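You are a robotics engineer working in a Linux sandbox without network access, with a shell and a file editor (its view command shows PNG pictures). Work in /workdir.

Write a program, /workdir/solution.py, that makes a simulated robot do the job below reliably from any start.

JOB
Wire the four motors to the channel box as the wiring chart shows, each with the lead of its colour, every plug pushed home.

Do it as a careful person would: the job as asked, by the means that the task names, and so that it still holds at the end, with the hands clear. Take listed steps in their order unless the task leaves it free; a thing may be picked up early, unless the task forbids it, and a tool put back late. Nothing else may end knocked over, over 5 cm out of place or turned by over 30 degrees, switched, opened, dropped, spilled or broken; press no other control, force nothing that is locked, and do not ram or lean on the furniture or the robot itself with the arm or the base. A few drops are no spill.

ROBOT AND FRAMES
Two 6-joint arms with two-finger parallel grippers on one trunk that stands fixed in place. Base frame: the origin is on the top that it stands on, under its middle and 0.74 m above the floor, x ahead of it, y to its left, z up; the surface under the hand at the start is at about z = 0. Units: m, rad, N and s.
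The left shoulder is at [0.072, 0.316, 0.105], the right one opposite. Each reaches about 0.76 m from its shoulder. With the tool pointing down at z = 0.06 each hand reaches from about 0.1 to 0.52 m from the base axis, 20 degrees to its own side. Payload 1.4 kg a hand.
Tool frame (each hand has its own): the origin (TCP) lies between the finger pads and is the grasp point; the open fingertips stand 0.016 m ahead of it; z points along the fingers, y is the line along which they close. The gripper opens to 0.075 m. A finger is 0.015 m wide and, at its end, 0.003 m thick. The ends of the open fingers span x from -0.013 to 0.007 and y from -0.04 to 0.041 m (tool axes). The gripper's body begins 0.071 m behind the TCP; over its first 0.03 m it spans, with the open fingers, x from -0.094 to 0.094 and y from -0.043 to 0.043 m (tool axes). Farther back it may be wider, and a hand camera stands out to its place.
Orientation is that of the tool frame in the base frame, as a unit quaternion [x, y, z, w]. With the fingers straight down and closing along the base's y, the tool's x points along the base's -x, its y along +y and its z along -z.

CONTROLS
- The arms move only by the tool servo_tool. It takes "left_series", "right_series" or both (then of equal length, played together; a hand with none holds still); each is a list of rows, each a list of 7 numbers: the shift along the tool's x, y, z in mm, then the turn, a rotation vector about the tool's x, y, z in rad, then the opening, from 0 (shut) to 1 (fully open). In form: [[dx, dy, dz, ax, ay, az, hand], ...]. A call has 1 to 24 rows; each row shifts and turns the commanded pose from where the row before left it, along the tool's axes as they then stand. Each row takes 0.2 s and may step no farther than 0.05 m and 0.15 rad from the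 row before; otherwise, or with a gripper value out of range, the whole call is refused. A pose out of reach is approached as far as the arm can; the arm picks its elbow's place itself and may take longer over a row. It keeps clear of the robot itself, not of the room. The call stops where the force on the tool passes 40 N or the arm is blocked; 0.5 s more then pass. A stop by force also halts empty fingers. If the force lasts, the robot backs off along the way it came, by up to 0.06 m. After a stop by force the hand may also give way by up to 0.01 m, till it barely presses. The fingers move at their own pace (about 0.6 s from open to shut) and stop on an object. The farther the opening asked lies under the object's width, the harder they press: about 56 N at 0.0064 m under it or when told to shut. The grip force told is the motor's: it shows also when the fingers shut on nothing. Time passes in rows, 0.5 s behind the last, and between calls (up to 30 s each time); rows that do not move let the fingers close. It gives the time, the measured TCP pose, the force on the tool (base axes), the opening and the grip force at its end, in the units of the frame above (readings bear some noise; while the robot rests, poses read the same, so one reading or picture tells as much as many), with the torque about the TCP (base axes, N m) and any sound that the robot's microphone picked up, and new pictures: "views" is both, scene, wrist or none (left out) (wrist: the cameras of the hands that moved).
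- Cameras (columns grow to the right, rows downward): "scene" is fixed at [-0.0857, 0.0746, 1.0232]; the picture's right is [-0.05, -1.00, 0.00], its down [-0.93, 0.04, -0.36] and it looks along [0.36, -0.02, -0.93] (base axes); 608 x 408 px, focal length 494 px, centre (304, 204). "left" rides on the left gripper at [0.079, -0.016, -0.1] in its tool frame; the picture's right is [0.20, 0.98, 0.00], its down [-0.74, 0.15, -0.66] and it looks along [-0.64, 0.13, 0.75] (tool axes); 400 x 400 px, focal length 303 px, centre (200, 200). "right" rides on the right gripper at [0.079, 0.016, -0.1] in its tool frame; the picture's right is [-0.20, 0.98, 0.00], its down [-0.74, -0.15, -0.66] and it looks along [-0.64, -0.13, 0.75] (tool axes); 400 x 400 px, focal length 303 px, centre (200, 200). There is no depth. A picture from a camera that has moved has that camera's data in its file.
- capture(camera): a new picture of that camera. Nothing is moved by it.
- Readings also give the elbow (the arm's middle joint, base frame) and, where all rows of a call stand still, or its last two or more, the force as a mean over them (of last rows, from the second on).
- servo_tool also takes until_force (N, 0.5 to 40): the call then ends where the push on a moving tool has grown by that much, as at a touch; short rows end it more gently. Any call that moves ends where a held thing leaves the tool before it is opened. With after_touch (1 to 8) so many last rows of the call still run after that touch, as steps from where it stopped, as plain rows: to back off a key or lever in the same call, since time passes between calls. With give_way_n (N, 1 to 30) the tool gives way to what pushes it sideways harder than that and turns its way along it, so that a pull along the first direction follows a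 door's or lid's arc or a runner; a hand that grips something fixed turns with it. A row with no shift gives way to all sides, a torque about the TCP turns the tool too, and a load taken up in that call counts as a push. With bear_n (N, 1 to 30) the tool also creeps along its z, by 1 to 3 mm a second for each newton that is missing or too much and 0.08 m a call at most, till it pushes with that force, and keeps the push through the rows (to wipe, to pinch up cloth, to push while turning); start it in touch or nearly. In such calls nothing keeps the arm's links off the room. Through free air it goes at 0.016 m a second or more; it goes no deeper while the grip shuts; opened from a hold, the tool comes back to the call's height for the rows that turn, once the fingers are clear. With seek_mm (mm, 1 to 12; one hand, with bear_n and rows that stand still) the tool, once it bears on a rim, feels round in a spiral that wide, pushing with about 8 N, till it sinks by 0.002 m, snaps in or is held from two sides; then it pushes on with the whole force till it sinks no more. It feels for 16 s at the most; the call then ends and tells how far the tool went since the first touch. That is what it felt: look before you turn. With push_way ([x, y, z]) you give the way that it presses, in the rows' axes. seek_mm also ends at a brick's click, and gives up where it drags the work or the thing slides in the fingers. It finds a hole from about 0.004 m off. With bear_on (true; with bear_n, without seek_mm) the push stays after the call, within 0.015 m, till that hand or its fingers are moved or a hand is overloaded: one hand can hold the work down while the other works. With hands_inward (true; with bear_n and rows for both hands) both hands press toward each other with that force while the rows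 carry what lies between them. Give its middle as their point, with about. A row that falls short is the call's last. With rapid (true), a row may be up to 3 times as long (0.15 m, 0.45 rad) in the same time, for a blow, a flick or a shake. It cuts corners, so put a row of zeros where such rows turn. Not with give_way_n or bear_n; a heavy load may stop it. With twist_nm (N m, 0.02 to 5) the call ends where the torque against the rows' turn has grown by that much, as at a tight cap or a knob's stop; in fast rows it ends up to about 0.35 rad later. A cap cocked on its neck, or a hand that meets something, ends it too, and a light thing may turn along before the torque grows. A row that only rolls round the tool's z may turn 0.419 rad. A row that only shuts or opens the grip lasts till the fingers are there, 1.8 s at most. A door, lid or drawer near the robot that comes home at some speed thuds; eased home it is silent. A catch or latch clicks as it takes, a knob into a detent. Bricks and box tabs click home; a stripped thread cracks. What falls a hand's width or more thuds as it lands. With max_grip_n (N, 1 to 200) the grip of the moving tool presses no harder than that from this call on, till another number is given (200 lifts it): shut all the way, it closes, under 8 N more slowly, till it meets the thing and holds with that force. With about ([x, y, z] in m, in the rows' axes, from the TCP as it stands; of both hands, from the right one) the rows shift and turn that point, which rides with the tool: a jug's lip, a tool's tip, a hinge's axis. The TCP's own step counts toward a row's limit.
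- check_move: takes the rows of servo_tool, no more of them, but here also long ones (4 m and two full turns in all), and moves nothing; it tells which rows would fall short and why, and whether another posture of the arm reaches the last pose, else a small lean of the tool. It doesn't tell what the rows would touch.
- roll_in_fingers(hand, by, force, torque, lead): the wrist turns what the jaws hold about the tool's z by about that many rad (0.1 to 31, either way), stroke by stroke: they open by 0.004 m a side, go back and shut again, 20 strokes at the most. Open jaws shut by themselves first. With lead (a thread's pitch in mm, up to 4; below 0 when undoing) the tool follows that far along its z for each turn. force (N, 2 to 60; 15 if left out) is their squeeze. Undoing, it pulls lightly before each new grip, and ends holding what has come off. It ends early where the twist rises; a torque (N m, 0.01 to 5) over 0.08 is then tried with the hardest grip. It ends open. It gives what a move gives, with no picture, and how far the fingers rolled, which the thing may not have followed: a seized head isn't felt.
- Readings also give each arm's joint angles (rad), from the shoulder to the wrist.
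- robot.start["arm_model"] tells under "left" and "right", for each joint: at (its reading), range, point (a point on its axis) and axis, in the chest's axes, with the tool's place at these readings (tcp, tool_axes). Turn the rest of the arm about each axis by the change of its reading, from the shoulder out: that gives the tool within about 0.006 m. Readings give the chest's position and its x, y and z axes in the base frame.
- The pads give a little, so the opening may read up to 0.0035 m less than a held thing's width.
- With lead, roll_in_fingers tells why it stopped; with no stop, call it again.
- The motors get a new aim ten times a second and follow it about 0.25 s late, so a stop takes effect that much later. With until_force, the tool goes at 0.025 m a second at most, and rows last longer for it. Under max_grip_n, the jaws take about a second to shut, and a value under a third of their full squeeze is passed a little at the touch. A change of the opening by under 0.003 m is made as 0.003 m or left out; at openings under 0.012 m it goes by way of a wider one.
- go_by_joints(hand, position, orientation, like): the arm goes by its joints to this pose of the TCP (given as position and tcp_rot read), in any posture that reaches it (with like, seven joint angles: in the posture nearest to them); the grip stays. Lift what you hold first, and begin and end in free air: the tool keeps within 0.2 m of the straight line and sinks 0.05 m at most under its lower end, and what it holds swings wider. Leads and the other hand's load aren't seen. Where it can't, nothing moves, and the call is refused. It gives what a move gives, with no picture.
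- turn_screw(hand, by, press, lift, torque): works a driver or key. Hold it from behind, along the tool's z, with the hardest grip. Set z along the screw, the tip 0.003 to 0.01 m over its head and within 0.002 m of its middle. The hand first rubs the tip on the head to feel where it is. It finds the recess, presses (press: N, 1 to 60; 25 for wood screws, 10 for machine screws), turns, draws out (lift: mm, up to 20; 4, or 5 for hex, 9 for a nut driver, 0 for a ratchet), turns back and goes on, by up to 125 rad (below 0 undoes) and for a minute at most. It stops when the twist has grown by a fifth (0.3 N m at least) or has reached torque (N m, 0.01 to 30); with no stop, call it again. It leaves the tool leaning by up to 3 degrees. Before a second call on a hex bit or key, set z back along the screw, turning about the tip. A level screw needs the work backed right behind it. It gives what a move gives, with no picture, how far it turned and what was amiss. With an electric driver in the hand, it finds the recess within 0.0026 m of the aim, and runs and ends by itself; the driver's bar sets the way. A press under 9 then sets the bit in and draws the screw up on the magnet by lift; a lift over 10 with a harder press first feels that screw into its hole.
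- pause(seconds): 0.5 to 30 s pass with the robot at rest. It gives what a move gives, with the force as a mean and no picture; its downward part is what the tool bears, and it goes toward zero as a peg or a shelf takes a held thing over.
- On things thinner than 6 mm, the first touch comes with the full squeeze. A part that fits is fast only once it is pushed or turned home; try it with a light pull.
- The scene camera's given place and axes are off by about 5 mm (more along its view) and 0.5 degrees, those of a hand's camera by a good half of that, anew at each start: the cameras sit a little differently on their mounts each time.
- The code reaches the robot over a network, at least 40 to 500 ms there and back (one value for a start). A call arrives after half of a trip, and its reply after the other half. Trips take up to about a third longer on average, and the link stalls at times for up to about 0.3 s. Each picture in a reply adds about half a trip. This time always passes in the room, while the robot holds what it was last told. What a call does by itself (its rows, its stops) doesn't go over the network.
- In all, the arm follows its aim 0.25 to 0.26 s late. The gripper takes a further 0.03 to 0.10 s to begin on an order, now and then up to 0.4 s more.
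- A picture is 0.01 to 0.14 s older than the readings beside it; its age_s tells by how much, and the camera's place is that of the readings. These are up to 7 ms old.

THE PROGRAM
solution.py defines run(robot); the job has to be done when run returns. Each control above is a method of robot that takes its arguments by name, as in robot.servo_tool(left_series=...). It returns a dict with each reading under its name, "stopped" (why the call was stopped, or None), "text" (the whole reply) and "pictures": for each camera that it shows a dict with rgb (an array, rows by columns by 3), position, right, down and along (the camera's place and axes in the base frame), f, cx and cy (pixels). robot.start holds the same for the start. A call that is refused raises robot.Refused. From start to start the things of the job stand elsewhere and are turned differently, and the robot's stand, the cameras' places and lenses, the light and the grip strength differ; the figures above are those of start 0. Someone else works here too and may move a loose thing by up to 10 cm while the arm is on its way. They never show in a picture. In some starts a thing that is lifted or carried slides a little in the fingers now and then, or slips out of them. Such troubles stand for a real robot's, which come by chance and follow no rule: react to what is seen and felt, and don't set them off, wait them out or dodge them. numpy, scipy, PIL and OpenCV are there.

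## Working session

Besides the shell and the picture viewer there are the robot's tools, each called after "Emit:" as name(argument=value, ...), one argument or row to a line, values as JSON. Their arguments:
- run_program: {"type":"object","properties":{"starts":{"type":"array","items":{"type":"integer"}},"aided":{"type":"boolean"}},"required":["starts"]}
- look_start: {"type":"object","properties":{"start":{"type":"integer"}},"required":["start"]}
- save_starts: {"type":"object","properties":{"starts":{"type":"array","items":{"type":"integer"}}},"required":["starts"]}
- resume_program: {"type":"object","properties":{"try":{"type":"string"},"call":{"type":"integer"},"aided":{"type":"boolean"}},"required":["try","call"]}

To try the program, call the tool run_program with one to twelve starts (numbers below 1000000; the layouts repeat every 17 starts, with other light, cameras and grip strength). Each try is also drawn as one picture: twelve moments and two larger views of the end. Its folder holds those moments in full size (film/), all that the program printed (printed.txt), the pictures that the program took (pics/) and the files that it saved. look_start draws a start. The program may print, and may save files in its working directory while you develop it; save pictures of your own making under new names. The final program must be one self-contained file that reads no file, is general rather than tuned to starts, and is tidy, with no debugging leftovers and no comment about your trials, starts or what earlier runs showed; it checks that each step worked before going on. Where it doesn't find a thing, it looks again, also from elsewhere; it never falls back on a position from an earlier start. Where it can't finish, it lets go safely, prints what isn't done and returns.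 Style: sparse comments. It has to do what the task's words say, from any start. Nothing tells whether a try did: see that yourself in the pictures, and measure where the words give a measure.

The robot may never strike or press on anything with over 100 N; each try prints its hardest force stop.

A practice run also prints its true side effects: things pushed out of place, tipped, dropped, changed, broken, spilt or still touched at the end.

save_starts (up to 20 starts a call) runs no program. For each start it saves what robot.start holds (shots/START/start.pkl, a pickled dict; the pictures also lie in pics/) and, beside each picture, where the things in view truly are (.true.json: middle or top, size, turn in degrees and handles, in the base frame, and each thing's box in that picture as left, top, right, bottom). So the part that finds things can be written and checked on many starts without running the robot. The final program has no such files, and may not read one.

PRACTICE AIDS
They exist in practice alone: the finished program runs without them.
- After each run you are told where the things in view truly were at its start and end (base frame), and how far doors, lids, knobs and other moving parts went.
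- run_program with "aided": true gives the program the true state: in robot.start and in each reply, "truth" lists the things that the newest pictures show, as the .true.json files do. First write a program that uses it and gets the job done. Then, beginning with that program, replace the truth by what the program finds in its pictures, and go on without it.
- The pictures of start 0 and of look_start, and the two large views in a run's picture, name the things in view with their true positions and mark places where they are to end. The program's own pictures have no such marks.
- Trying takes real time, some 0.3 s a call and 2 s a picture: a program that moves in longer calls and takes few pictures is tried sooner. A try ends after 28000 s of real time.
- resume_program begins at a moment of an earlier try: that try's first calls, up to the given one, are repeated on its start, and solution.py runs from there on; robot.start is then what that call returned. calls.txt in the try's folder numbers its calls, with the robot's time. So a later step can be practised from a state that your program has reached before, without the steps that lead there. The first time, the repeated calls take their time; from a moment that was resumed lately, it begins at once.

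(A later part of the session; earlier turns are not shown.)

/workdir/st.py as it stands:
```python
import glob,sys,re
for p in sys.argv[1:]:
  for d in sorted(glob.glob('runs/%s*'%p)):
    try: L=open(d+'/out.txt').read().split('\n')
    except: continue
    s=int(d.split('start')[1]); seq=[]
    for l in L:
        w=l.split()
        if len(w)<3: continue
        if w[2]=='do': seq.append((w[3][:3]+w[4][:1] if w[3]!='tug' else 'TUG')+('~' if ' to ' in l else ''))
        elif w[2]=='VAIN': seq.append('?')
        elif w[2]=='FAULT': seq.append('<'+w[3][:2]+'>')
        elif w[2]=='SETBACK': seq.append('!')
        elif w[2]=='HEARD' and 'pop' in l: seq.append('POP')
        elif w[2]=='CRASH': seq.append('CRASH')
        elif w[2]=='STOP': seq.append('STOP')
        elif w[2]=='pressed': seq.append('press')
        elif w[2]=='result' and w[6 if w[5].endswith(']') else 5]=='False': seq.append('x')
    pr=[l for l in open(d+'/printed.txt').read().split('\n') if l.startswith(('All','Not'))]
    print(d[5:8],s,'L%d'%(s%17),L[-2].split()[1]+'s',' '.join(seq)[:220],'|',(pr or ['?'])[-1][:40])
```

Emit:
run_program(
  starts=[90,91,92,93,94,95,96,97,98,101],
  aided=true,
)

```text
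start 90: the program ran to its end; ended at 1321 s after 855 calls; force stops 0; side effects: none; picture: runs/041_start90/film.png
truly, at the start (base frame, m): blue lead middle [0.159, 0.289, 0.01]; blue plug middle [0.148, 0.398, 0.006], turned 18.0 degrees; blue plug middle [0.188, 0.396, 0.006], turned 5.0 degrees; red lead middle [0.228, -0.039, 0.005]; red plug middle [0.209, 0.07, 0.006], turned 20.0 degrees; red plug middle [0.249, 0.07, 0.006], turned 9.0 degrees; green lead middle [0.283, 0.279, 0.01]; black lead middle [0.199, -0.123, 0.009]; black plug middle [0.136, -0.033, 0.006], turned 46.0 degrees; black plug middle [0.173, -0.016, 0.006], turned 50.0 degrees; motor test rig middle [0.388, 0.134, 0.045], turned -89.0 degrees; wiring chart middle [0.55, 0.142, 0.133], turned -90.0 degrees; teal club t-shirt middle [0.269, -0.431, 0.032], its own corners (two of the hem, then the upper outer ends) [[0.265, -0.352, 0.001], [0.273, -0.424, 0.001], [0.171, -0.48, 0.001], [0.346, -0.376, 0.001]], the middle of its top edge [0.247, -0.515, 0.005], 20% lying open
truly, at the end (base frame, m): blue lead middle [0.224, 0.233, 0.014]; blue plug middle [0.331, 0.263, 0.028], turned -89.0 degrees; blue plug middle [0.332, 0.193, 0.028], turned 25.0 degrees; red lead middle [0.244, 0.04, 0.016]; red plug middle [0.332, 0.153, 0.028], turned 58.0 degrees; red plug middle [0.335, -0.072, 0.028], turned 36.0 degrees; green lead middle [0.238, 0.225, 0.017]; green plug middle [0.33, 0.338, 0.028], turned -89.0 degrees; green plug middle [0.333, 0.113, 0.028], turned 67.0 degrees; black lead middle [0.228, 0.046, 0.013]; black plug middle [0.333, 0.073, 0.028], turned -89.0 degrees; black plug middle [0.334, 0.003, 0.028], turned 27.0 degrees; teal club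 t-shirt middle [0.269, -0.431, 0.032], its own corners (two of the hem, then the upper outer ends) [[0.265, -0.352, 0.001], [0.273, -0.424, 0.001], [0.171, -0.48, 0.001], [0.346, -0.376, 0.001]], the middle of its top edge [0.247, -0.515, 0.005], 20% lying open; motor test rig middle [0.388, 0.134, 0.045], turned -89.0 degrees; wiring chart middle [0.55, 0.142, 0.133], turned -90.0 degrees
Setback: a cord holds the black plug back.
Setback: the black plug is not where it was.
Setback: the green plug slipped out.
Setback: the rig is not where it was.
Setback: the black plug slipped out.
All eight plugs are home.

start 91: the program ran to its end; ended at 1452 s after 866 calls; force stops 0; side effects: none; picture: runs/041_start91/film.png
truly, at the start (base frame, m): blue lead middle [0.172, 0.254, 0.01]; blue plug middle [0.209, 0.358, 0.006], turned -8.0 degrees; blue plug middle [0.244, 0.339, 0.006], turned -18.0 degrees; red lead middle [0.275, -0.039, 0.01]; red plug middle [0.259, 0.07, 0.006], turned 20.0 degrees; red plug middle [0.299, 0.07, 0.006], turned 8.0 degrees; green lead middle [0.299, 0.308, 0.01]; green plug middle [0.271, 0.414, 0.006], turned 27.0 degrees; green plug middle [0.31, 0.419, 0.006], turned 14.0 degrees; black lead middle [0.207, -0.031, 0.01]; black plug middle [0.184, 0.076, 0.006], turned 24.0 degrees; black plug middle [0.224, 0.079, 0.006], turned 12.0 degrees; teal club t-shirt middle [0.319, -0.431, 0.032], its own corners (two of the hem, then the upper outer ends) [[0.315, -0.352, 0.001], [0.323, -0.424, 0.001], [0.221, -0.48, 0.001], [0.396, -0.376, 0.001]], the middle of its top edge [0.297, -0.515, 0.005], 20% lying open; motor test rig middle [0.439, 0.133, 0.045], turned -91.0 degrees; wiring chart middle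 [0.6, 0.1, 0.133], turned -90.0 degrees
truly, at the end (base frame, m): blue lead middle [0.279, 0.225, 0.014]; blue plug middle [0.386, 0.264, 0.028], turned -91.0 degrees; blue plug middle [0.385, 0.194, 0.028], turned -6.0 degrees; red lead middle [0.288, 0.042, 0.015]; red plug middle [0.384, 0.154, 0.028], turned -91.0 degrees; red plug middle [0.379, -0.071, 0.028], turned -92.0 degrees; green lead middle [0.292, 0.229, 0.017]; green plug middle [0.388, 0.339, 0.028], turned -64.0 degrees; green plug middle [0.383, 0.114, 0.028], turned 29.0 degrees; black lead middle [0.274, 0.038, 0.013]; black plug middle [0.382, 0.074, 0.028], turned -91.0 degrees; black plug middle [0.38, 0.004, 0.028], turned -44.0 degrees; teal club t-shirt middle [0.319, -0.431, 0.032], its own corners (two of the hem, then the upper outer ends) [[0.315, -0.352, 0.001], [0.323, -0.424, 0.001], [0.221, -0.48, 0.001], [0.396, -0.376, 0.001]], the middle of its top edge [0.297, -0.515, 0.005], 20% lying open; motor test rig middle [0.439, 0.133, 0.045], turned -91.0 degrees
Setback: the rig is not where it was.
Setback: the fingers did not close on the red plug.
Setback: the red plug slipped out.
Setback: the green plug slipped out.
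Setback: the blue plug slipped out.
Setback: the red plug is not where it was.
Setback: a cord holds the black plug back.
All eight plugs are home.

start 92: the program ran to its end; ended at 1521 s after 956 calls; force stops 0; side effects: none; picture: runs/041_start92/film.png
truly, at the start (base frame, m): blue lead middle [0.226, 0.173, 0.01]; blue plug middle [0.197, 0.279, 0.006], turned 28.0 degrees; blue plug middle [0.236, 0.284, 0.006], turned 15.0 degrees; red lead middle [0.275, -0.139, 0.01]; red plug middle [0.259, -0.03, 0.006], turned 20.0 degrees; red plug middle [0.299, -0.03, 0.006], turned 8.0 degrees; green lead middle [0.304, 0.077, 0.01]; green plug middle [0.283, 0.184, 0.006], turned 23.0 degrees; green plug middle [0.322, 0.186, 0.006], turned 11.0 degrees; black lead middle [0.219, -0.145, 0.01]; black plug middle [0.183, -0.041, 0.006], turned 31.0 degrees; black plug middle [0.223, -0.034, 0.006], turned 18.0 degrees; teal club t-shirt middle [0.319, -0.531, 0.032], its own corners (two of the hem, then the upper outer ends) [[0.315, -0.452, 0.001], [0.323, -0.524, 0.001], [0.221, -0.58, 0.001], [0.396, -0.476, 0.001]], the middle of its top edge [0.297, -0.615, 0.005], 20% lying open; motor test rig middle [0.445, 0.0, 0.045], turned -90.0 degrees; wiring chart middle [0.6, 0.0, 0.133], turned -90.0 degrees
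truly, at the end (base frame, m): blue lead middle [0.305, 0.113, 0.013]; blue plug middle [0.412, 0.132, 0.028], turned -93.0 degrees; blue plug middle [0.408, 0.063, 0.028], turned 31.0 degrees; red lead middle [0.308, -0.081, 0.014]; red plug middle [0.391, -0.202, 0.028], turned 71.0 degrees; red plug middle [0.405, 0.023, 0.028], turned 87.0 degrees; green lead middle [0.375, 0.064, 0.033]; green plug middle [0.403, -0.018, 0.028], turned -140.0 degrees; green plug middle [0.417, 0.207, 0.028], turned 88.0 degrees; black lead middle [0.292, -0.083, 0.026]; black plug middle [0.396, -0.127, 0.028], turned 82.0 degrees; black plug middle [0.4, -0.057, 0.028], turned 87.0 degrees; teal club t-shirt middle [0.319, -0.531, 0.032], its own corners (two of the hem, then the upper outer ends) [[0.315, -0.452, 0.001], [0.323, -0.524, 0.001], [0.221, -0.58, 0.001], [0.396, -0.476, 0.001]], the middle of its top edge [0.297, -0.615, 0.005], 20% lying open; motor test rig middle [0.46, -0.001, 0.045], turned -94.0 degrees; wiring chart middle [0.606, -0.002, 0.133], turned -92.0 degrees
Setback: the red plug is not where it was.
Setback: the rig is not where it was.
Setback: the fingers did not close on the black plug.
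Setback: the green plug slipped out.
Setback: the blue plug slipped out.
Setback: the green plug slipped out.
All eight plugs are home.

start 93: the program ran to its end; ended at 1190 s after 710 calls; force stops 0; side effects: none; picture: runs/041_start93/film.png
truly, at the start (base frame, m): blue lead middle [0.217, 0.401, 0.01]; blue plug middle [0.202, 0.51, 0.006], turned 20.0 degrees; blue plug middle [0.241, 0.51, 0.006], turned 8.0 degrees; red lead middle [0.274, -0.007, 0.01]; red plug middle [0.254, 0.101, 0.006], turned 23.0 degrees; red plug middle [0.294, 0.102, 0.006], turned 10.0 degrees; green lead middle [0.331, 0.401, 0.01]; green plug middle [0.287, 0.501, 0.006], turned 36.0 degrees; green plug middle [0.325, 0.511, 0.006], turned 23.0 degrees; black lead middle [0.249, 0.081, 0.009]; black plug middle [0.198, 0.179, 0.006], turned 39.0 degrees; black plug middle [0.236, 0.191, 0.006], turned 26.0 degrees; teal club t-shirt middle [0.319, -0.331, 0.032], its own corners (two of the hem, then the upper outer ends) [[0.315, -0.252, 0.001], [0.323, -0.324, 0.001], [0.221, -0.38, 0.001], [0.396, -0.276, 0.001]], the middle of its top edge [0.297, -0.415, 0.005], 20% lying open
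truly, at the end (base frame, m): blue lead middle [0.273, 0.322, 0.014]; blue plug middle [0.38, 0.356, 0.028], turned -90.0 degrees; blue plug middle [0.38, 0.286, 0.028], turned 6.0 degrees; red lead middle [0.287, 0.136, 0.018]; red plug middle [0.38, 0.246, 0.028], turned 26.0 degrees; red plug middle [0.379, 0.021, 0.028], turned -48.0 degrees; green lead middle [0.287, 0.319, 0.015]; green plug middle [0.38, 0.431, 0.028], turned -89.0 degrees; green plug middle [0.38, 0.206, 0.028], turned 20.0 degrees; black lead middle [0.269, 0.118, 0.011]; black plug middle [0.371, 0.166, 0.008], turned -78.0 degrees; black plug middle [0.38, 0.096, 0.028], turned -33.0 degrees; teal club t-shirt middle [0.319, -0.331, 0.032], its own corners (two of the hem, then the upper outer ends) [[0.315, -0.252, 0.001], [0.323, -0.324, 0.001], [0.221, -0.38, 0.001], [0.396, -0.276, 0.001]], the middle of its top edge [0.297, -0.415, 0.005], 20% lying open; motor test rig middle [0.436, 0.226, 0.045], turned -90.0 degrees
Setback: the black plug slipped out.
Not done: the plug was not seen home in 4.

start 94: the program ran to its end; ended at 1579 s after 841 calls; force stops 0; side effects: none; picture: runs/041_start94/film.png
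truly, at the start (base frame, m): blue lead middle [0.219, 0.201, 0.009]; blue plug middle [0.202, 0.31, 0.006], turned 21.0 degrees; blue plug middle [0.242, 0.31, 0.006], turned 13.0 degrees; red lead middle [0.275, -0.139, 0.01]; red plug middle [0.259, -0.03, 0.006], turned 20.0 degrees; red plug middle [0.299, -0.03, 0.006], turned 8.0 degrees; green lead middle [0.253, 0.192, 0.004]; green plug middle [0.291, 0.296, 0.006], turned -59.0 degrees; green plug middle [0.326, 0.277, 0.006], turned -23.0 degrees; black lead middle [0.132, -0.113, 0.01]; black plug middle [0.181, -0.015, 0.006], turned -15.0 degrees; black plug middle [0.214, -0.038, 0.006], turned -28.0 degrees; teal club t-shirt middle [0.319, -0.531, 0.032], its own corners (two of the hem, then the upper outer ends) [[0.315, -0.452, 0.001], [0.323, -0.524, 0.001], [0.221, -0.58, 0.001], [0.396, -0.476, 0.001]], the middle of its top edge [0.297, -0.615, 0.005], 20% lying open; motor test rig middle [0.441, 0.038, 0.045], turned -90.0 degrees; wiring chart middle [0.605, -0.021, 0.133], turned -90.0 degrees
truly, at the end (base frame, m): blue lead middle [0.277, 0.132, 0.017]; blue plug middle [0.385, 0.097, 0.028], turned 88.0 degrees; blue plug middle [0.384, 0.167, 0.028], turned -48.0 degrees; red lead middle [0.293, -0.055, 0.013]; red plug middle [0.385, 0.057, 0.028], turned -89.0 degrees; red plug middle [0.386, -0.167, 0.028], turned 80.0 degrees; green lead middle [0.292, 0.128, 0.014]; green plug middle [0.384, 0.242, 0.028], turned 180.0 degrees; green plug middle [0.385, 0.018, 0.028], turned -19.0 degrees; black lead middle [0.278, -0.06, 0.019]; black plug middle [0.385, -0.023, 0.028], turned 40.0 degrees; black plug middle [0.386, -0.093, 0.028], turned -3.0 degrees; teal club t-shirt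 middle [0.319, -0.531, 0.032], its own corners (two of the hem, then the upper outer ends) [[0.315, -0.452, 0.001], [0.323, -0.524, 0.001], [0.221, -0.58, 0.001], [0.396, -0.476, 0.001]], the middle of its top edge [0.297, -0.615, 0.005], 20% lying open; motor test rig middle [0.441, 0.038, 0.045], turned -90.0 degrees; wiring chart middle [0.605, -0.021, 0.133], turned -90.0 degrees
Setback: the black plug slipped out.
Setback: the rig is not where it was.
Setback: the black plug is not where it was.
Setback: the green plug slipped out.
Setback: the fingers did not close on the blue plug.
Setback: the blue plug lies out of this hand's reach.
All eight plugs are home.

start 95: the program ran to its end; ended at 994 s after 698 calls; force stops 0; side effects: none; picture: runs/041_start95/film.png
truly, at the start (base frame, m): blue lead middle [0.225, 0.346, 0.01]; red lead middle [0.273, 0.012, 0.01]; red plug middle [0.259, 0.12, 0.006], turned 19.0 degrees; red plug middle [0.299, 0.12, 0.006], turned 9.0 degrees; green lead middle [0.308, 0.296, 0.01]; green plug middle [0.296, 0.405, 0.006], turned 18.0 degrees; green plug middle [0.336, 0.403, 0.006], turned 5.0 degrees; black lead middle [0.269, -0.068, 0.01]; black plug middle [0.238, 0.038, 0.006], turned 29.0 degrees; black plug middle [0.278, 0.043, 0.006], turned 0.0 degrees; motor test rig middle [0.439, 0.174, 0.045], turned -91.0 degrees; teal club t-shirt middle [0.319, -0.381, 0.032], its own corners (two of the hem, then the upper outer ends) [[0.315, -0.302, 0.001], [0.323, -0.374, 0.001], [0.221, -0.43, 0.001], [0.396, -0.326, 0.001]], the middle of its top edge [0.297, -0.465, 0.005], 20% lying open; wiring chart middle [0.608, 0.184, 0.133], turned -87.0 degrees
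truly, at the end (base frame, m): blue lead middle [0.354, 0.288, 0.024]; blue plug middle [0.384, 0.235, 0.028], turned -91.0 degrees; blue plug middle [0.385, 0.305, 0.028], turned -90.0 degrees; red lead middle [0.289, 0.089, 0.018]; red plug middle [0.384, 0.195, 0.028], turned -91.0 degrees; red plug middle [0.381, -0.03, 0.028], turned -33.0 degrees; green lead middle [0.291, 0.271, 0.016]; green plug middle [0.386, 0.38, 0.028], turned -90.0 degrees; green plug middle [0.383, 0.155, 0.028], turned 75.0 degrees; black lead middle [0.276, 0.083, 0.012]; black plug middle [0.383, 0.115, 0.028], turned -91.0 degrees; black plug middle [0.382, 0.045, 0.028], turned -8.0 degrees; teal club t-shirt middle [0.319, -0.381, 0.032], its own corners (two of the hem, then the upper outer ends) [[0.315, -0.302, 0.001], [0.323, -0.374, 0.001], [0.221, -0.43, 0.001], [0.396, -0.326, 0.001]], the middle of its top edge [0.297, -0.465, 0.005], 20% lying open; motor test rig middle [0.439, 0.174, 0.045], turned -91.0 degrees; wiring chart middle [0.608, 0.184, 0.133], turned -87.0 degrees
Setback: the red plug slipped out.
Setback: the rig is not where it was.
All eight plugs are home.

start 96: the program ran to its end; ended at 1160 s after 764 calls; force stops 0; side effects: none; picture: runs/041_start96/film.png
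truly, at the start (base frame, m): blue lead middle [0.217, 0.351, 0.01]; blue plug middle [0.201, 0.46, 0.006], turned 20.0 degrees; blue plug middle [0.241, 0.46, 0.006], turned 8.0 degrees; red lead middle [0.286, -0.038, 0.01]; red plug middle [0.261, 0.069, 0.006], turned 25.0 degrees; red plug middle [0.3, 0.072, 0.006], turned 13.0 degrees; green lead middle [0.281, 0.36, 0.01]; green plug middle [0.284, 0.47, 0.006], turned 10.0 degrees; green plug middle [0.324, 0.463, 0.006], turned -2.0 degrees; black lead middle [0.207, -0.015, 0.01]; black plug middle [0.188, 0.093, 0.006], turned 22.0 degrees; black plug middle [0.228, 0.094, 0.006], turned 9.0 degrees; teal club t-shirt middle [0.319, -0.381, 0.032], its own corners (two of the hem, then the upper outer ends) [[0.315, -0.302, 0.001], [0.323, -0.374, 0.001], [0.221, -0.43, 0.001], [0.396, -0.326, 0.001]], the middle of its top edge [0.297, -0.465, 0.005], 20% lying open; motor test rig middle [0.434, 0.134, 0.045], turned -91.0 degrees
truly, at the end (base frame, m): blue lead middle [0.274, 0.233, 0.021]; blue plug middle [0.382, 0.265, 0.027], turned -91.0 degrees; blue plug middle [0.38, 0.195, 0.028], turned -91.0 degrees; red lead middle [0.289, 0.035, 0.02]; red plug middle [0.379, 0.155, 0.028], turned -106.0 degrees; red plug middle [0.374, -0.07, 0.028], turned 88.0 degrees; green lead middle [0.289, 0.23, 0.018]; green plug middle [0.378, 0.115, 0.028], turned 81.0 degrees; green plug middle [0.383, 0.34, 0.028], turned 89.0 degrees; black lead middle [0.276, 0.049, 0.022]; black plug middle [0.376, 0.005, 0.028], turned -91.0 degrees; black plug middle [0.377, 0.075, 0.028], turned 89.0 degrees; teal club t-shirt middle [0.319, -0.381, 0.032], its own corners (two of the hem, then the upper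 outer ends) [[0.315, -0.302, 0.001], [0.323, -0.374, 0.001], [0.221, -0.43, 0.001], [0.396, -0.326, 0.001]], the middle of its top edge [0.297, -0.465, 0.005], 20% lying open; motor test rig middle [0.435, 0.134, 0.045], turned -91.0 degrees; wiring chart middle [0.595, 0.232, 0.133], turned -90.0 degrees
Setback: a cord holds the red plug back.
Setback: the rig is not where it was.
Setback: the black plug slipped out.
Setback: the blue plug slipped out.
All eight plugs are home.

start 97: the program ran to its end; ended at 1245 s after 809 calls; force stops 0; side effects: none; picture: runs/041_start97/film.png
truly, at the start (base frame, m): blue lead middle [0.215, 0.259, 0.01]; blue plug middle [0.2, 0.367, 0.006], turned 20.0 degrees; blue plug middle [0.24, 0.367, 0.006], turned 8.0 degrees; red lead middle [0.303, -0.124, 0.01]; red plug middle [0.254, -0.027, 0.006], turned 39.0 degrees; red plug middle [0.292, -0.014, 0.006], turned 27.0 degrees; green lead middle [0.292, 0.307, 0.01]; green plug middle [0.276, 0.415, 0.006], turned 20.0 degrees; green plug middle [0.316, 0.415, 0.006], turned 8.0 degrees; black lead middle [0.24, -0.028, 0.01]; black plug middle [0.243, 0.081, 0.006], turned 10.0 degrees; black plug middle [0.282, 0.074, 0.006], turned -3.0 degrees; teal club t-shirt middle [0.319, -0.431, 0.032], its own corners (two of the hem, then the upper outer ends) [[0.315, -0.352, 0.001], [0.323, -0.424, 0.001], [0.221, -0.48, 0.001], [0.396, -0.376, 0.001]], the middle of its top edge [0.297, -0.515, 0.005], 20% lying open; motor test rig middle [0.445, 0.1, 0.045], turned -90.0 degrees; wiring chart middle [0.605, 0.101, 0.133], turned -91.0 degrees
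truly, at the end (base frame, m): blue lead middle [0.283, 0.196, 0.014]; blue plug middle [0.39, 0.23, 0.028], turned -90.0 degrees; blue plug middle [0.39, 0.16, 0.028], turned 25.0 degrees; red lead middle [0.297, 0.007, 0.016]; red plug middle [0.39, -0.105, 0.028], turned 86.0 degrees; red plug middle [0.39, 0.12, 0.028], turned 90.0 degrees; green lead middle [0.296, 0.192, 0.015]; green plug middle [0.39, 0.305, 0.028], turned -89.0 degrees; green plug middle [0.39, 0.08, 0.028], turned 24.0 degrees; black lead middle [0.284, 0.002, 0.011]; black plug middle [0.39, 0.04, 0.028], turned -90.0 degrees; black plug middle [0.39, -0.03, 0.028], turned -23.0 degrees; teal club t-shirt middle [0.319, -0.431, 0.032], its own corners (two of the hem, then the upper outer ends) [[0.315, -0.352, 0.001], [0.323, -0.424, 0.001], [0.221, -0.48, 0.001], [0.396, -0.376, 0.001]], the middle of its top edge [0.297, -0.515, 0.005], 20% lying open; motor test rig middle [0.446, 0.1, 0.045], turned -90.0 degrees
Setback: the red plug slipped out.
Setback: the rig is not where it was.
Setback: the blue plug slipped out.
Setback: the red plug is not where it was.
All eight plugs are home.

start 98: the program ran to its end; ended at 1377 s after 888 calls; force stops 1, the hardest at 40 N; side effects: none; picture: runs/041_start98/film.png
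truly, at the start (base frame, m): blue lead middle [0.209, 0.293, 0.01]; blue plug middle [0.196, 0.402, 0.006], turned 19.0 degrees; blue plug middle [0.235, 0.401, 0.006], turned 7.0 degrees; red lead middle [0.275, -0.039, 0.01]; red plug middle [0.259, 0.07, 0.006], turned 20.0 degrees; red plug middle [0.299, 0.07, 0.006], turned 8.0 degrees; green lead middle [0.292, 0.286, 0.01]; green plug middle [0.266, 0.392, 0.006], turned 25.0 degrees; green plug middle [0.306, 0.396, 0.006], turned 13.0 degrees; black lead middle [0.182, -0.07, 0.01]; black plug middle [0.183, 0.04, 0.006], turned 11.0 degrees; black plug middle [0.223, 0.034, 0.006], turned -1.0 degrees; teal club t-shirt middle [0.319, -0.431, 0.032], its own corners (two of the hem, then the upper outer ends) [[0.315, -0.352, 0.001], [0.323, -0.424, 0.001], [0.221, -0.48, 0.001], [0.396, -0.376, 0.001]], the middle of its top edge [0.297, -0.515, 0.005], 20% lying open; motor test rig middle [0.445, 0.1, 0.045], turned -90.0 degrees; wiring chart middle [0.607, 0.119, 0.133], turned -90.0 degrees
truly, at the end (base frame, m): blue lead middle [0.284, 0.198, 0.011]; blue plug middle [0.39, 0.23, 0.028], turned -90.0 degrees; blue plug middle [0.39, 0.16, 0.028], turned 15.0 degrees; red lead middle [0.299, 0.004, 0.013]; red plug middle [0.39, 0.12, 0.028], turned 48.0 degrees; red plug middle [0.39, -0.105, 0.028], turned 81.0 degrees; green lead middle [0.3, 0.189, 0.016]; green plug middle [0.39, 0.305, 0.028], turned -90.0 degrees; green plug middle [0.39, 0.08, 0.028], turned 38.0 degrees; black lead middle [0.283, 0.01, 0.014]; black plug middle [0.39, 0.04, 0.028], turned -89.0 degrees; black plug middle [0.39, -0.03, 0.028], turned 36.0 degrees; teal club t-shirt middle [0.319, -0.431, 0.032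], its own corners (two of the hem, then the upper outer ends) [[0.315, -0.352, 0.001], [0.323, -0.424, 0.001], [0.221, -0.48, 0.001], [0.396, -0.376, 0.001]], the middle of its top edge [0.297, -0.515, 0.005], 20% lying open; motor test rig middle [0.446, 0.1, 0.045], turned -90.0 degrees
Setback: the red plug slipped out.
Setback: the red plug lies out of this hand's reach.
Setback: the arm was stopped.
Setback: the rig is not where it was.
Setback: the green plug slipped out.
Setback: a cord holds the red plug back.
All eight plugs are home.

start 101: the program ran to its end; ended at 2347 s after 1351 calls; force stops 0; side effects: none; picture: runs/041_start101/film.png
truly, at the start (base frame, m): blue lead middle [0.217, 0.351, 0.01]; blue plug middle [0.202, 0.46, 0.006], turned 20.0 degrees; blue plug middle [0.241, 0.46, 0.006], turned 8.0 degrees; red lead middle [0.275, 0.011, 0.01]; red plug middle [0.259, 0.12, 0.006], turned 20.0 degrees; red plug middle [0.299, 0.12, 0.006], turned 8.0 degrees; green lead middle [0.33, 0.33, 0.01]; green plug middle [0.3, 0.435, 0.006], turned 28.0 degrees; green plug middle [0.34, 0.441, 0.006], turned 16.0 degrees; black lead middle [0.155, 0.004, 0.01]; black plug middle [0.182, 0.11, 0.006], turned -2.0 degrees; black plug middle [0.219, 0.095, 0.006], turned -15.0 degrees; teal club t-shirt middle [0.319, -0.381, 0.032], its own corners (two of the hem, then the upper outer ends) [[0.315, -0.302, 0.001], [0.323, -0.374, 0.001], [0.221, -0.43, 0.001], [0.396, -0.326, 0.001]], the middle of its top edge [0.297, -0.465, 0.005], 20% lying open; motor test rig middle [0.435, 0.146, 0.045], turned -90.0 degrees
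truly, at the end (base frame, m): blue lead middle [0.275, 0.253, 0.015]; blue plug middle [0.382, 0.276, 0.028], turned -91.0 degrees; blue plug middle [0.381, 0.206, 0.028], turned -37.0 degrees; red lead middle [0.288, 0.05, 0.017]; red plug middle [0.381, 0.166, 0.028], turned -90.0 degrees; red plug middle [0.379, -0.058, 0.028], turned 85.0 degrees; green lead middle [0.312, 0.234, 0.021]; green plug middle [0.383, 0.351, 0.028], turned -21.0 degrees; green plug middle [0.381, 0.126, 0.028], turned 89.0 degrees; black lead middle [0.273, 0.06, 0.014]; black plug middle [0.38, 0.086, 0.028], turned -91.0 degrees; black plug middle [0.38, 0.016, 0.028], turned -81.0 degrees; teal club t-shirt middle [0.319, -0.381, 0.032], its own corners (two of the hem, then the upper outer ends) [[0.315, -0.302, 0.001], [0.323, -0.374, 0.001], [0.221, -0.43, 0.001], [0.396, -0.326, 0.001]], the middle of its top edge [0.297, -0.465, 0.005], 20% lying open; motor test rig middle [0.437, 0.146, 0.045], turned -91.0 degrees
Setback: the red plug slipped out.
Setback: the green plug slipped out.
Setback: the fingers did not keep hold of the cord.
Setback: the red plug slipped out.
Setback: the rig is not where it was.
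Setback: the green plug is not where it was.
Setback: the green plug is not where it was.
Setback: the green plug is not where it was.
Setback: the green plug is not where it was.
Setback: the green plug did not go home in socket 3.
All eight plugs are home.
```

```bash
cd /workdir && python st.py 041; wc -l src/*.py; cat src/g_job.py
```

```text
041 101 L16 2344s redW red2 <ha> x ! blaR <le> bla4 gre3 <dr> ! blu1 gre3 greF bluL <sl> ? TUG STOP ! POP TUG red2 <ri> <dr> ! red2 ! red2 gre3 ! gre3 ! gre3 ! gre3 ! TUG gre3 x x x x x x x x ! gre3 | All eight plugs are home.
041 90 L5 1317s redW x red2 blaR ! blaR <le> ! gre3 <ha> x ! greF <ri> ! <sl> STOP greF blu1 bluL blaR <dr> ! blaR bla4 <sl> x press POP press | All eight plugs are home.
041 91 L6 1448s redW <ri> ! redW ! redW <dr> ! blaR blu1 <le> <sl> gre3 <sl> greF <dr> ! greF bluL <ha> x ! redW ! redW red2 bla4 ! bla4 press | All eight plugs are home.
041 92 L7 1517s redW <le> ! redW red2 blaR bla4 <ri> ! bla4 ! gre3 <dr> ! blu1 <sl> <ha> x ! gre3 <dr> ! gre3 <sl> greF x bluL bla4 x press | All eight plugs are home.
041 93 L8 1186s redW <le> <sl> gre3 greF <sl> blu1 bluL blaR x red2~ red2 bla4 x x <ha> x ! | Not done: the plug was not seen home in 
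041 94 L9 1575s redW red2 blaR bla4 <ri> <dr> ! bla4 ! <sl> bla4 <le> ! gre3 x greF <ha> x ! bla4 blu1~ ! blu1 ! blu1~ <sl> blu1 bluL greF | All eight plugs are home.
041 95 L10 990s redW red2 <ha> x ! blaR bla4 gre3 greF blu1 <ri> ! blu1 bluL red2 <sl> | All eight plugs are home.
041 96 L11 1157s redW red2 <le> ! red2 <ri> ! red2 blaR <dr> ! blaR bla4 gre3 greF blu1 <sl> bluL <ha> x ! press | All eight plugs are home.
041 97 L12 1242s blaR redW <ri> <dr> ! redW ! gre3 <sl> x greF blu1 <sl> bluL <dr> ! redW red2 <le> ! bluL bla4 red2 x | All eight plugs are home.
041 98 L13 1374s redW red2 <ha> x ! blaR <sl> bla4 gre3 greF blu1 bluL <sl> x red2 ! TUG STOP POP ! red2 <ri> ! gre3 <dr> ! red2 ! red2 gre3 | All eight plugs are home.
   68 src/a_head.py
  173 src/b_arm.py
  217 src/c_vision.py
  143 src/d_rig.py
   51 src/dev.py
  144 src/e_plug.py
  481 src/f_hand.py
  408 src/g_job.py
 1685 total


# ---------------------------------------------------------------- the job

Move = namedtuple("Move", "cost colour plug socket hand picture")


class Job:
    ROUNDS = 60
    SPOTS = (-0.09, 0.26, 0.1, -0.23, 0.4, -0.34)
    VARIANTS = ((0, 0), (0, 0), (0.07, 0.08), (-0.06, 0.08), (-0.06, -0.04), (0.07, -0.04))

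    def __init__(self, robot):
        self.robot = robot
        arms = {hand: Arm(robot, hand) for hand in HANDS}
        self.rig = Rig(arms)
        self.hands = [Hand(arms[hand], self.rig) for hand in HANDS]
        self.wiring, self.tried, self.expected = None, [], None
        self.outs, self.redone, self.vain_searches = {}, Counter(), 0

    def use(self, hand):
        for other in self.hands:
            if other is not hand:
                other.park()
        return hand

    def view(self, x, y, z, yaw, pitch, rig=None):
        return (self.rig.pose if rig is None else rig) @ tool_pose((x, y, z), np.radians(yaw), np.radians(pitch))

    def nearest_first(self, y):
        return sorted(self.hands, key=lambda hand: -hand.side * y)

    def pictures_of_table(self):
        for hand in self.hands:
            hand.park()
        yield Picture(self.robot.capture(camera="scene")["pictures"]["scene"])
        for yaw, hand in itertools.product((-20, 15, -50), self.hands):
            pose = tool_pose((0.24, 0.24 * hand.side, 0.18), np.radians(yaw) * hand.side, np.radians(22))
            yield self.use(hand).look_from(pose)

    def find_rig(self):
        for picture in self.pictures_of_table():
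            for x, y, _ in self.rig.guesses(picture)[:1]:
                for hand, (aside, yaw, height) in itertools.product(self.nearest_first(y), ((0.1, -20, 0.13), (0, 0, 0.15))):
                    pose = self.view(-0.13, aside * hand.side, height, yaw * hand.side, 28, frame((x, y, 0)))
                    if hand.gets_to(pose) and self.rig.find(hand.arm, self.use(hand).look_from(pose)):
                        return
        raise Setback("the rig was not found")

    def calibrate(self, hand):
        """Looks at the rig from several sides, which tells the offsets of this arm's joints."""
        good = 0
        for x, y, z, yaw in ((-0.13, 0.12, 0.12, -20), (-0.08, 0.2, 0.09, -55), (-0.08, 0.1, 0.09, 35),
                             (-0.1, 0.15, 0.1, 0), (-0.13, 0.25, 0.12, -35), (-0.15, 0.2, 0.14, -10)):
            pose = self.view(x, y * hand.side, z, yaw * hand.side, 30)
            if good < 3 and hand.gets_to(pose):
                picture = self.use(hand).look_from(pose)
                good += self.rig.measure(hand.arm, picture, *((20, 20) if good else (45, 60)), 0.7)
        if good < 2:
            self.rig.lost = True
            raise Setback(f"the {hand.arm.hand} hand does not see the rig")
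        hand.calibrated = True

    def read_wiring(self):
        for x, y, pitch in itertools.product((-0.1, -0.15), (0, 0.08, -0.08), (52, 44)):
            pose = self.view(x, y, 0.22, 0, pitch)
            hand = next((hand for hand in self.nearest_first(self.rig.place[1] + 0.05) if hand.gets_to(pose)), None)
            self.wiring = hand and read_chart(self.use(hand).look_from(pose))
            if self.wiring:
                return
        raise Setback("the chart could not be read")

    def prepare(self):
        if self.rig.lost:
            self.find_rig()
        for hand in sorted(self.hands, key=lambda hand: hand.parked):
            if not hand.calibrated:
                self.calibrate(hand)
            if not self.wiring:
                self.read_wiring()
                note('wiring', self.wiring, self.rig.place)

    def open_sockets(self, colour):
        return [socket for socket in self.wiring[colour] if socket not in self.rig.taken]

    def on_table(self, points):
        x, y, _ = apply(inverse(self.rig.pose), points).T
        beside = (abs(y) > 0.26) & (x < 0.05)
        feet = np.min([np.linalg.norm(points[:, :2] - hand.arm.kin.base[:2], axis=1) for hand in self.hands], 0)
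        return ((x < -0.012) | beside) & (points[:, 0] > 0.08) & (feet > 0.07)

    def survey(self, spot, variant=0):
        """A picture of the table in front of the rig, around a place along it; each variant looks from elsewhere."""
        ahead, aside = self.VARIANTS[variant % len(self.VARIANTS)]
        middle = np.array([0.055 - self.rig.place[0] / 2 + ahead, spot + aside])
        yaws = (80, -80, 60, -60, 30, -30, 0)[::-1 if variant % 2 else 1]
        hands = sorted(self.hands, key=lambda hand: hand.parked)
        for yaw, (back, pitch), hand in itertools.product(yaws, ((0.08, 17), (0.04, 3)), hands):
            x, y = middle - back * np.array([np.cos(np.radians(yaw)), np.sin(np.radians(yaw))])
            pose = self.view(x, y, 0.13, yaw, pitch)
            if hand.gets_to(pose):
                picture = self.use(hand).look_from(pose)
                self.rig.measure(hand.arm, picture, 12, 10, 0.7)
                return picture
        return None

    def staging(self, colour, plug, socket, things):
        """A hand, a grasp and a place that bring a plug within reach of a hand that serves the socket."""
        takers = [hand for hand in self.hands if hand.can_serve(socket)]
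        givers = [(hand, style) for style in Hand.STYLES for hand in self.hands if hand.can_grasp(plug, style)]
        givers.sort(key=lambda giver: self.failures(plug, giver))
        anchors = [apply(self.rig.pose, self.rig.socket(name)) for name in self.wiring[colour] if name in self.rig.taken]
        places = []
        for x, y, yaw in itertools.product(np.arange(-0.19, -0.06, 0.03), np.arange(-5, 6) * 0.03, np.arange(-4, 5) * 0.45):
            place = self.rig.pose @ flat(x, self.along(plug) + y, 0, yaw)
            step, back = place[:3, 3] - plug[:3, 3], wrap(bearing(plug) - bearing(place))
            if (np.linalg.norm(step) > 0.025 and abs(back) < 1.8
                    and all(np.linalg.norm(place[:3, 3] - anchor) < 0.3 for anchor in anchors)):
                cost = (np.linalg.norm(step) - 0.4 * step @ place[:3, 0] + 0.04 * abs(yaw) + 5 * crowding(place, *things)
                        + 0.6 * len(anchors) * abs(self.along(place) - Rig.SOCKETS[socket]))
                places.append((cost, place, back))
        places.sort(key=lambda entry: entry[0])
        # The cord turns a released plug most of the way back.
        for spring, (hand, style) in itertools.product((0.7, 0.35, 0.0), givers):
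            for _, place, back in places:
                results = [place @ flat(0, 0, 0, turn) for turn in (spring * back + 0.1, spring * back - 0.1, 0)]
                if (all(hand.reaches(level(place, height) @ grasp_pose(*style[:2])) for height in (0.04, 0))
                        and any(all(taker.can_grasp(result) for result in results) for taker in takers)):
                    return hand, style, place
        return None

    def along(self, pose):
        return apply(inverse(self.rig.pose), pose[:3, 3])[1]

    def resting_places(self, hand, colour, socket, picture=None):
        """Places for a lead's second plug from which a hand can take it on, the best first."""
        other = self.partner(socket)
        start, side = Rig.SOCKETS[socket], np.sign(Rig.SOCKETS[other] - Rig.SOCKETS[socket])
        pictures = list(filter(None, [picture or self.survey(start), self.survey(start + 0.22 * side)]))
        if not pictures:
            return ()
        points, areas = map(np.concatenate, zip(*(clutter(view, (), set(COLOURS) - {colour}) for view in pictures)))
        places = []
        for radius, angle, turn in itertools.product((0.21, 0.24, 0.27), np.arange(1.85, 3.2, 0.1), (-0.9, -0.6, -0.3, 0)):
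            place = self.rig.pose @ flat(radius * np.cos(angle), start + side * radius * np.sin(angle), 0, side * (angle + turn))
            around = apply(place, [(0.03, 0, 0), (-0.03, 0, 0), (0, 0.03, 0), (0, -0.03, 0)])
            unseen = ~np.any([view.shows(view.project(around)) for view in pictures], 0)
            nearness = np.exp(-0.5 * (np.linalg.norm(points - place[:3, 3], axis=1) / 0.03) ** 2)
            if self.on_table(around + 0.035 * self.rig.pose[:3, 0]).all():
                places.append((250 * areas @ nearness + 0.01 * unseen.sum() + 0.006 * abs(angle + turn - 1.7)
                               + 0.003 * abs(turn) + 0.1 * abs(radius - 0.25), place))
        takers = [(taker, 0.08 * taker.stretch(other) if taker.can_serve(other) else 0.3) for taker in self.hands]
        choices = [(cost + extra, place, taker) for cost, place in places for taker, extra in takers]
        return (place for _, place, taker in sorted(choices, key=lambda choice: choice[0]) if hand.laying(place)
                and all(taker.can_grasp(place @ flat(-0.02, 0, 0, side * turn)) for turn in (-0.5, 0.1)))

    def failures(self, plug, grasp=None):
        """How often a plug was gone for in vain where it lies, in all or with one grasp."""
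        return sum(np.linalg.norm(plug[:3, 3] - place) < 0.015 and grasp in (None, used) for place, used in self.tried)

    def out_of_turn(self, colour):
        """A lead that is begun is finished first, unless its loop would cover a lead that is to span it."""
        def due(colour):
            low, high = sorted(Rig.SOCKETS[name] for name in self.wiring[colour])
            spanning = (other for other in COLOURS if min(ends := [Rig.SOCKETS[name] for name in self.wiring[other]]) < low and max(ends) > high)
            return not any(map(self.open_sockets, spanning))

        begun = [other for other in COLOURS if len(self.open_sockets(other)) == 1 and due(other)]
        if len(self.open_sockets(colour)) == 1:
            return 0.0 if due(colour) else 1.5
        return 0.8 * bool(begun) + 0.2 * (not due(colour))

    def moves(self, picture):
        """What could be done with the plugs in a picture; a move without a hand is a relay."""
        found = []
        for colour in COLOURS:
            sockets = sorted(self.open_sockets(colour), key=Rig.SOCKETS.get)
            for plug in find_plugs(picture, colour, self.on_table) if sockets else []:
                things = clutter(picture, [plug])
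                trouble = 40 * min(crowding(plug, *things), 0.03) + self.failures(plug) + self.out_of_turn(colour)
                depth = -apply(inverse(self.rig.pose), plug[:3, 3])[0]
                for order, socket in enumerate(sockets):
                    hands = [hand for hand in self.hands if hand.can_serve(socket) and hand.can_grasp(plug)]
                    note('option', colour, socket, plug[:3, 3] * 1000, np.degrees(bearing(plug)), crowding(plug, *things) * 1000, [h.arm.hand for h in hands], trouble)
                    for hand in hands:
                        extra = 0.3 * order + 0.5 * self.failures(plug, (hand, Hand.STYLES[0]))
                        found.append(Move(trouble + extra + depth + hand.stretch(socket), colour, plug, socket, hand, picture))
                    found.append(Move(trouble + depth + 1.2, colour, plug, socket, None, picture))
        return found

    def drag(self, spot, ways):
        """Pinches a cord at a spot and leads it along the first way, a list of shifts, that a hand can go."""
        for way, style, hand in itertools.product(ways, sorted(Hand.STYLES, key=lambda style: style[1]), self.hands):
            grasp = hand.grasp_for(spot, style)
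            if grasp is None:
                continue
            stops = [shifted(level(spot) @ grasp, shift) for shift in (np.zeros(3), *way)]
            if all(hand.reaches(stop) for stop in stops) and hand.gets_to(shifted(stops[0], 0.03 * UP)):
                self.tried.append((spot[:3, 3], None))
                note('do', 'tug', hand.arm.hand, Hand.STYLES.index(style), *[stop[:3, 3] * 1000 for stop in stops])
                self.use(hand).tug(stops)
                return True
        return False

    def pull_out(self, cord):
        """Drags a plug toward the open table by its cord; False if no hand gets at that either."""
        for spot in sorted(cord, key=self.failures):
            offs = [(back, apply(inverse(self.rig.pose) @ spot, (-back, 0, 0))[0] - x)
                    for back in (0.06, 0.03) for x in (-0.12, -0.09, -0.15)]
            if self.drag(spot, [[-back * spot[:3, 0] - np.clip(off, -0.1, 0.1) * self.rig.pose[:3, 0]] for back, off in offs]):
                return True
        return False

    def make(self, move):
        """Puts a plug into its socket, or else nearer to the hand that can; False if no hand gets at it."""
        _, colour, plug, socket, hand, picture = move
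        style, place = Hand.STYLES[0], None
        if hand is None:
            hand, style, place = self.staging(colour, plug, socket, clutter(picture, [plug])) or (None,) * 3
        if hand is None:
            return False
        self.tried.append((plug[:3, 3], (hand, style)))
        self.expected = self.along(plug if place is None else place)
        note('do', colour, socket, hand.arm.hand, plug[:2, 3] * 1000, np.degrees(bearing(plug)), move.cost, *([] if place is None else [Hand.STYLES.index(style), 'to', place[:2, 3] * 1000, np.degrees(bearing(place))]))
        begins = place is None and len(self.open_sockets(colour)) == 2
        rests = self.resting_places(hand, colour, socket, picture) if begins else ()
        self.use(hand).pick(colour, plug, style)
        if place is None:
            self.plug_in(hand, socket, rests)
        else:
            hand.put_down(place)
        return True

    def plug_in(self, hand, socket, rests):
        """Puts the held plug home, after laying the lead's other plug at one of the rests, if any are given."""
        rest = hand.lay_out(rests)
        self.expected = None if rest is None else self.along(rest)
        if not hand.insert(socket):
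            self.lay_aside(hand, socket)
            raise Setback(f"the {hand.colour} plug did not go home in socket {socket}")
        self.vain_searches = 0

    def partner(self, socket):
        return next(name for name in self.wiring[self.colour_for(socket)] if name != socket)

    def lay_aside(self, hand, socket):
        """Lays down a plug that would not go home, with its cord drawn out straight."""
        other = self.partner(socket)
        start, side = Rig.SOCKETS[other], np.sign(Rig.SOCKETS[socket] - Rig.SOCKETS[other])
        for radius, angle, turn in itertools.product(np.arange(0.28, 0.2, -0.02), (2.2, 2.5, 1.95, 2.8, 3.1), (0, -0.3, -0.6)):
            place = self.rig.pose @ flat(radius * np.cos(angle), start + side * radius * np.sin(angle), 0, side * (angle + turn))
            if (other in self.rig.taken and self.on_table(place[None, :3, 3])[0] and hand.can_grasp(place)
                    and hand.gets_to(level(place, 0.02) @ inverse(hand.held))):
                note('straight', radius, angle, turn)
                hand.put_down(place)
                self.expected = self.along(place)
                return
        hand.put_back()

    def advance(self):
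        """Looks along the table till an easy move shows, or everywhere, and makes the best one; False if there is none."""
        wanted = [Rig.SOCKETS[name] for colour in COLOURS for name in self.open_sockets(colour)]
        spots = sorted(self.SPOTS, key=lambda spot: not any(0.005 < spot * y for y in wanted))
        if self.expected is not None:
            spots.insert(0, self.expected - 0.03)
        moves = []
        for variant in (2 * self.vain_searches, 2 * self.vain_searches + 1):
            for picture in filter(None, (self.survey(spot, variant) for spot in spots)):
                moves = sorted(moves + self.moves(picture), key=lambda move: move.cost)
                if moves and moves[0].cost < 0.65:
                    break
            if any(self.make(move) for move in moves if self.failures(move.plug) < 3):
                return True
        cords = [trace_cord(move.picture, move.colour, level(move.plug)) for move in moves if move.hand is None]
        if any(self.pull_out(cord) for cord in sorted(cords, key=len, reverse=True)):
            return True
        note('VAIN')
        self.vain_searches, self.tried = self.vain_searches + 1, []
        return False

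    def colour_for(self, socket):
        return next(colour for colour in COLOURS if socket in self.wiring[colour])

    def fit_seated(self, picture, socket):
        seat = self.rig.pose @ self.rig.seat(socket)
        home, loose = (plug_outline(picture, self.colour_for(socket), seat @ frame((-out, 0, 0)), Plug.SEATED, 1.5)
                       .refine((4, 3, 2, 2)) for out in (0, 0.005))
        return loose if loose.share > home.share + 0.08 else home

    def inspect(self):
        """Looks whether the plugs that were put in are there and how far they stand out, from more sides if in doubt."""
        self.outs, support, votes = {}, Counter(), Counter()
        for (x, aside, yaw, pitch), y in itertools.product(
                ((-0.05, 0, 0, 12), (-0.07, 0.05, -30, 20), (-0.07, -0.05, 30, 20), (-0.09, 0.02, 0, 30)), (0.167, 0, -0.167)):
            near = [socket for socket in self.rig.taken
                    if abs(Rig.SOCKETS[socket] - y) < 0.07 and not (support[socket] > 80 and self.is_home(socket))]
            pose = self.view(x, y + aside, 0.1, yaw, pitch)
            hand = next((hand for hand in self.nearest_first(pose[1, 3]) if hand.gets_to(pose)), None)
            if not near or not hand:
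                continue
            picture = self.use(hand).look_from(pose)
            rig_view = copy.copy(picture)
            if not self.rig.measure(hand.arm, rig_view, 12, 10, 0.5):
                continue
            picture.pose = rig_view.pose
            for socket in near:
                fit = self.fit_seated(picture, socket)
                votes[socket] += 1 if fit.seen and has_colour(fit, self.colour_for(socket)) else -1
                note('seat', fit, socket, (inverse(self.rig.pose @ self.rig.seat(socket)) @ fit.pose)[:3, 3] * 1000, votes[socket])
                if fit.share > 0.6 and fit.seen > 40:
                    out, weight = -(inverse(self.rig.pose @ self.rig.seat(socket)) @ fit.pose)[0, 3], fit.share * fit.seen
                    self.outs[socket] = np.average([self.outs.get(socket, 0), out], weights=[support[socket], weight])
                    support[socket] += weight
        if not votes and (self.rig.taken or self.vain_searches):
            self.rig.lost = True
        note('inspect', {s: votes[s] for s in self.rig.taken - set(self.outs)}, {s: round(o * 1000, 1) for s, o in self.outs.items() if not self.is_home(s)})
        self.rig.taken = {socket for socket in self.rig.taken if socket in self.outs or votes[socket] >= 0}

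    def is_home(self, socket):
        return self.outs.get(socket, np.inf) < 0.0014

    def server(self, socket):
        return min(self.hands, key=lambda hand: (not hand.can_serve(socket), hand.stretch(socket)))

    def mend(self, socket):
        """Puts a plug that stands out in anew; the second time, the cord is taken to have coiled in its way."""
        hand, other = self.use(self.server(socket)), self.partner(socket)
        self.redone[socket] += 1
        hand.draw_out(self.colour_for(socket), socket, self.outs[socket])
        if self.redone[socket] == 1 or other not in self.rig.taken:
            self.plug_in(hand, socket, ())
        else:
            self.lay_aside(hand, socket)
            self.rehang(other)

    def rehang(self, socket):
        """Lifts a lead by its one seated plug, which frees and untwists its loose end, and puts that plug back."""
        hand, colour = self.server(socket), self.colour_for(socket)
        self.redone[socket] += 1
        rests = self.resting_places(hand, colour, socket)
        self.use(hand).draw_out(colour, socket)
        self.plug_in(hand, socket, rests)

    def heard_pop(self):
        sounds = [sound for hand in self.hands for sound in hand.arm.sounds]
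        for hand in self.hands:
            hand.arm.sounds = []
        return any("pop" in sound for sound in sounds)

    def recover(self):
        """Lays down whatever a hand still holds and takes the hands out of the way."""
        for hand in sorted(self.hands, key=lambda hand: hand.held is None):
            try:
                if hand.held is not None and hand.grips():
                    hand.put_back()
            except Setback:
                pass
            try:
                if hand.held is not None:
                    hand.let_go()
                if hand.arm.adrift:
                    hand.park()
            except (Setback, self.robot.Refused):
                pass

    def step(self):
        """Does the next thing that is due; False if nothing is."""
        self.prepare()
        if not self.heard_pop() and len(self.rig.taken) < len(Rig.SOCKETS) and self.advance():
            return True
        self.inspect()
        seated = [socket for socket in sorted(self.outs) if self.redone[socket] < 2]
        faulty = [socket for socket in seated if not self.is_home(socket)]
        single = [socket for socket in seated if self.partner(socket) not in self.rig.taken]
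        if faulty:
            self.mend(faulty[0])
        elif single and self.vain_searches > 1:
            self.rehang(single[0])
        else:
            return (self.rig.lost or len(self.rig.taken) < len(Rig.SOCKETS)) and self.vain_searches < 4
        return True

    def run(self):
        for _ in range(self.ROUNDS):
            try:
                if not self.step():
                    break
            except Exception as setback:
                note('SETBACK', setback, '' if isinstance(setback, Setback) else 'CRASH ' + traceback.format_exc())
                print(f"Setback: {setback}.")
                self.recover()
        for hand in self.hands:
            try:
                hand.park()
            except (Setback, self.robot.Refused) as setback:
                print(f"The {hand.arm.hand} hand could not be parked: {setback}.")
        empty = [socket for socket in Rig.SOCKETS if socket not in self.rig.taken]
        unsure = [socket for socket in Rig.SOCKETS if not self.is_home(socket)]
        if empty:
            print("Not done: no plug is in " + ", ".join(empty) + ".")
        elif unsure:
            print("Not done: the plug was not seen home in " + ", ".join(unsure) + ".")
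        else:
            print("All eight plugs are home.")


def run(robot):
    Job(robot).run()
```

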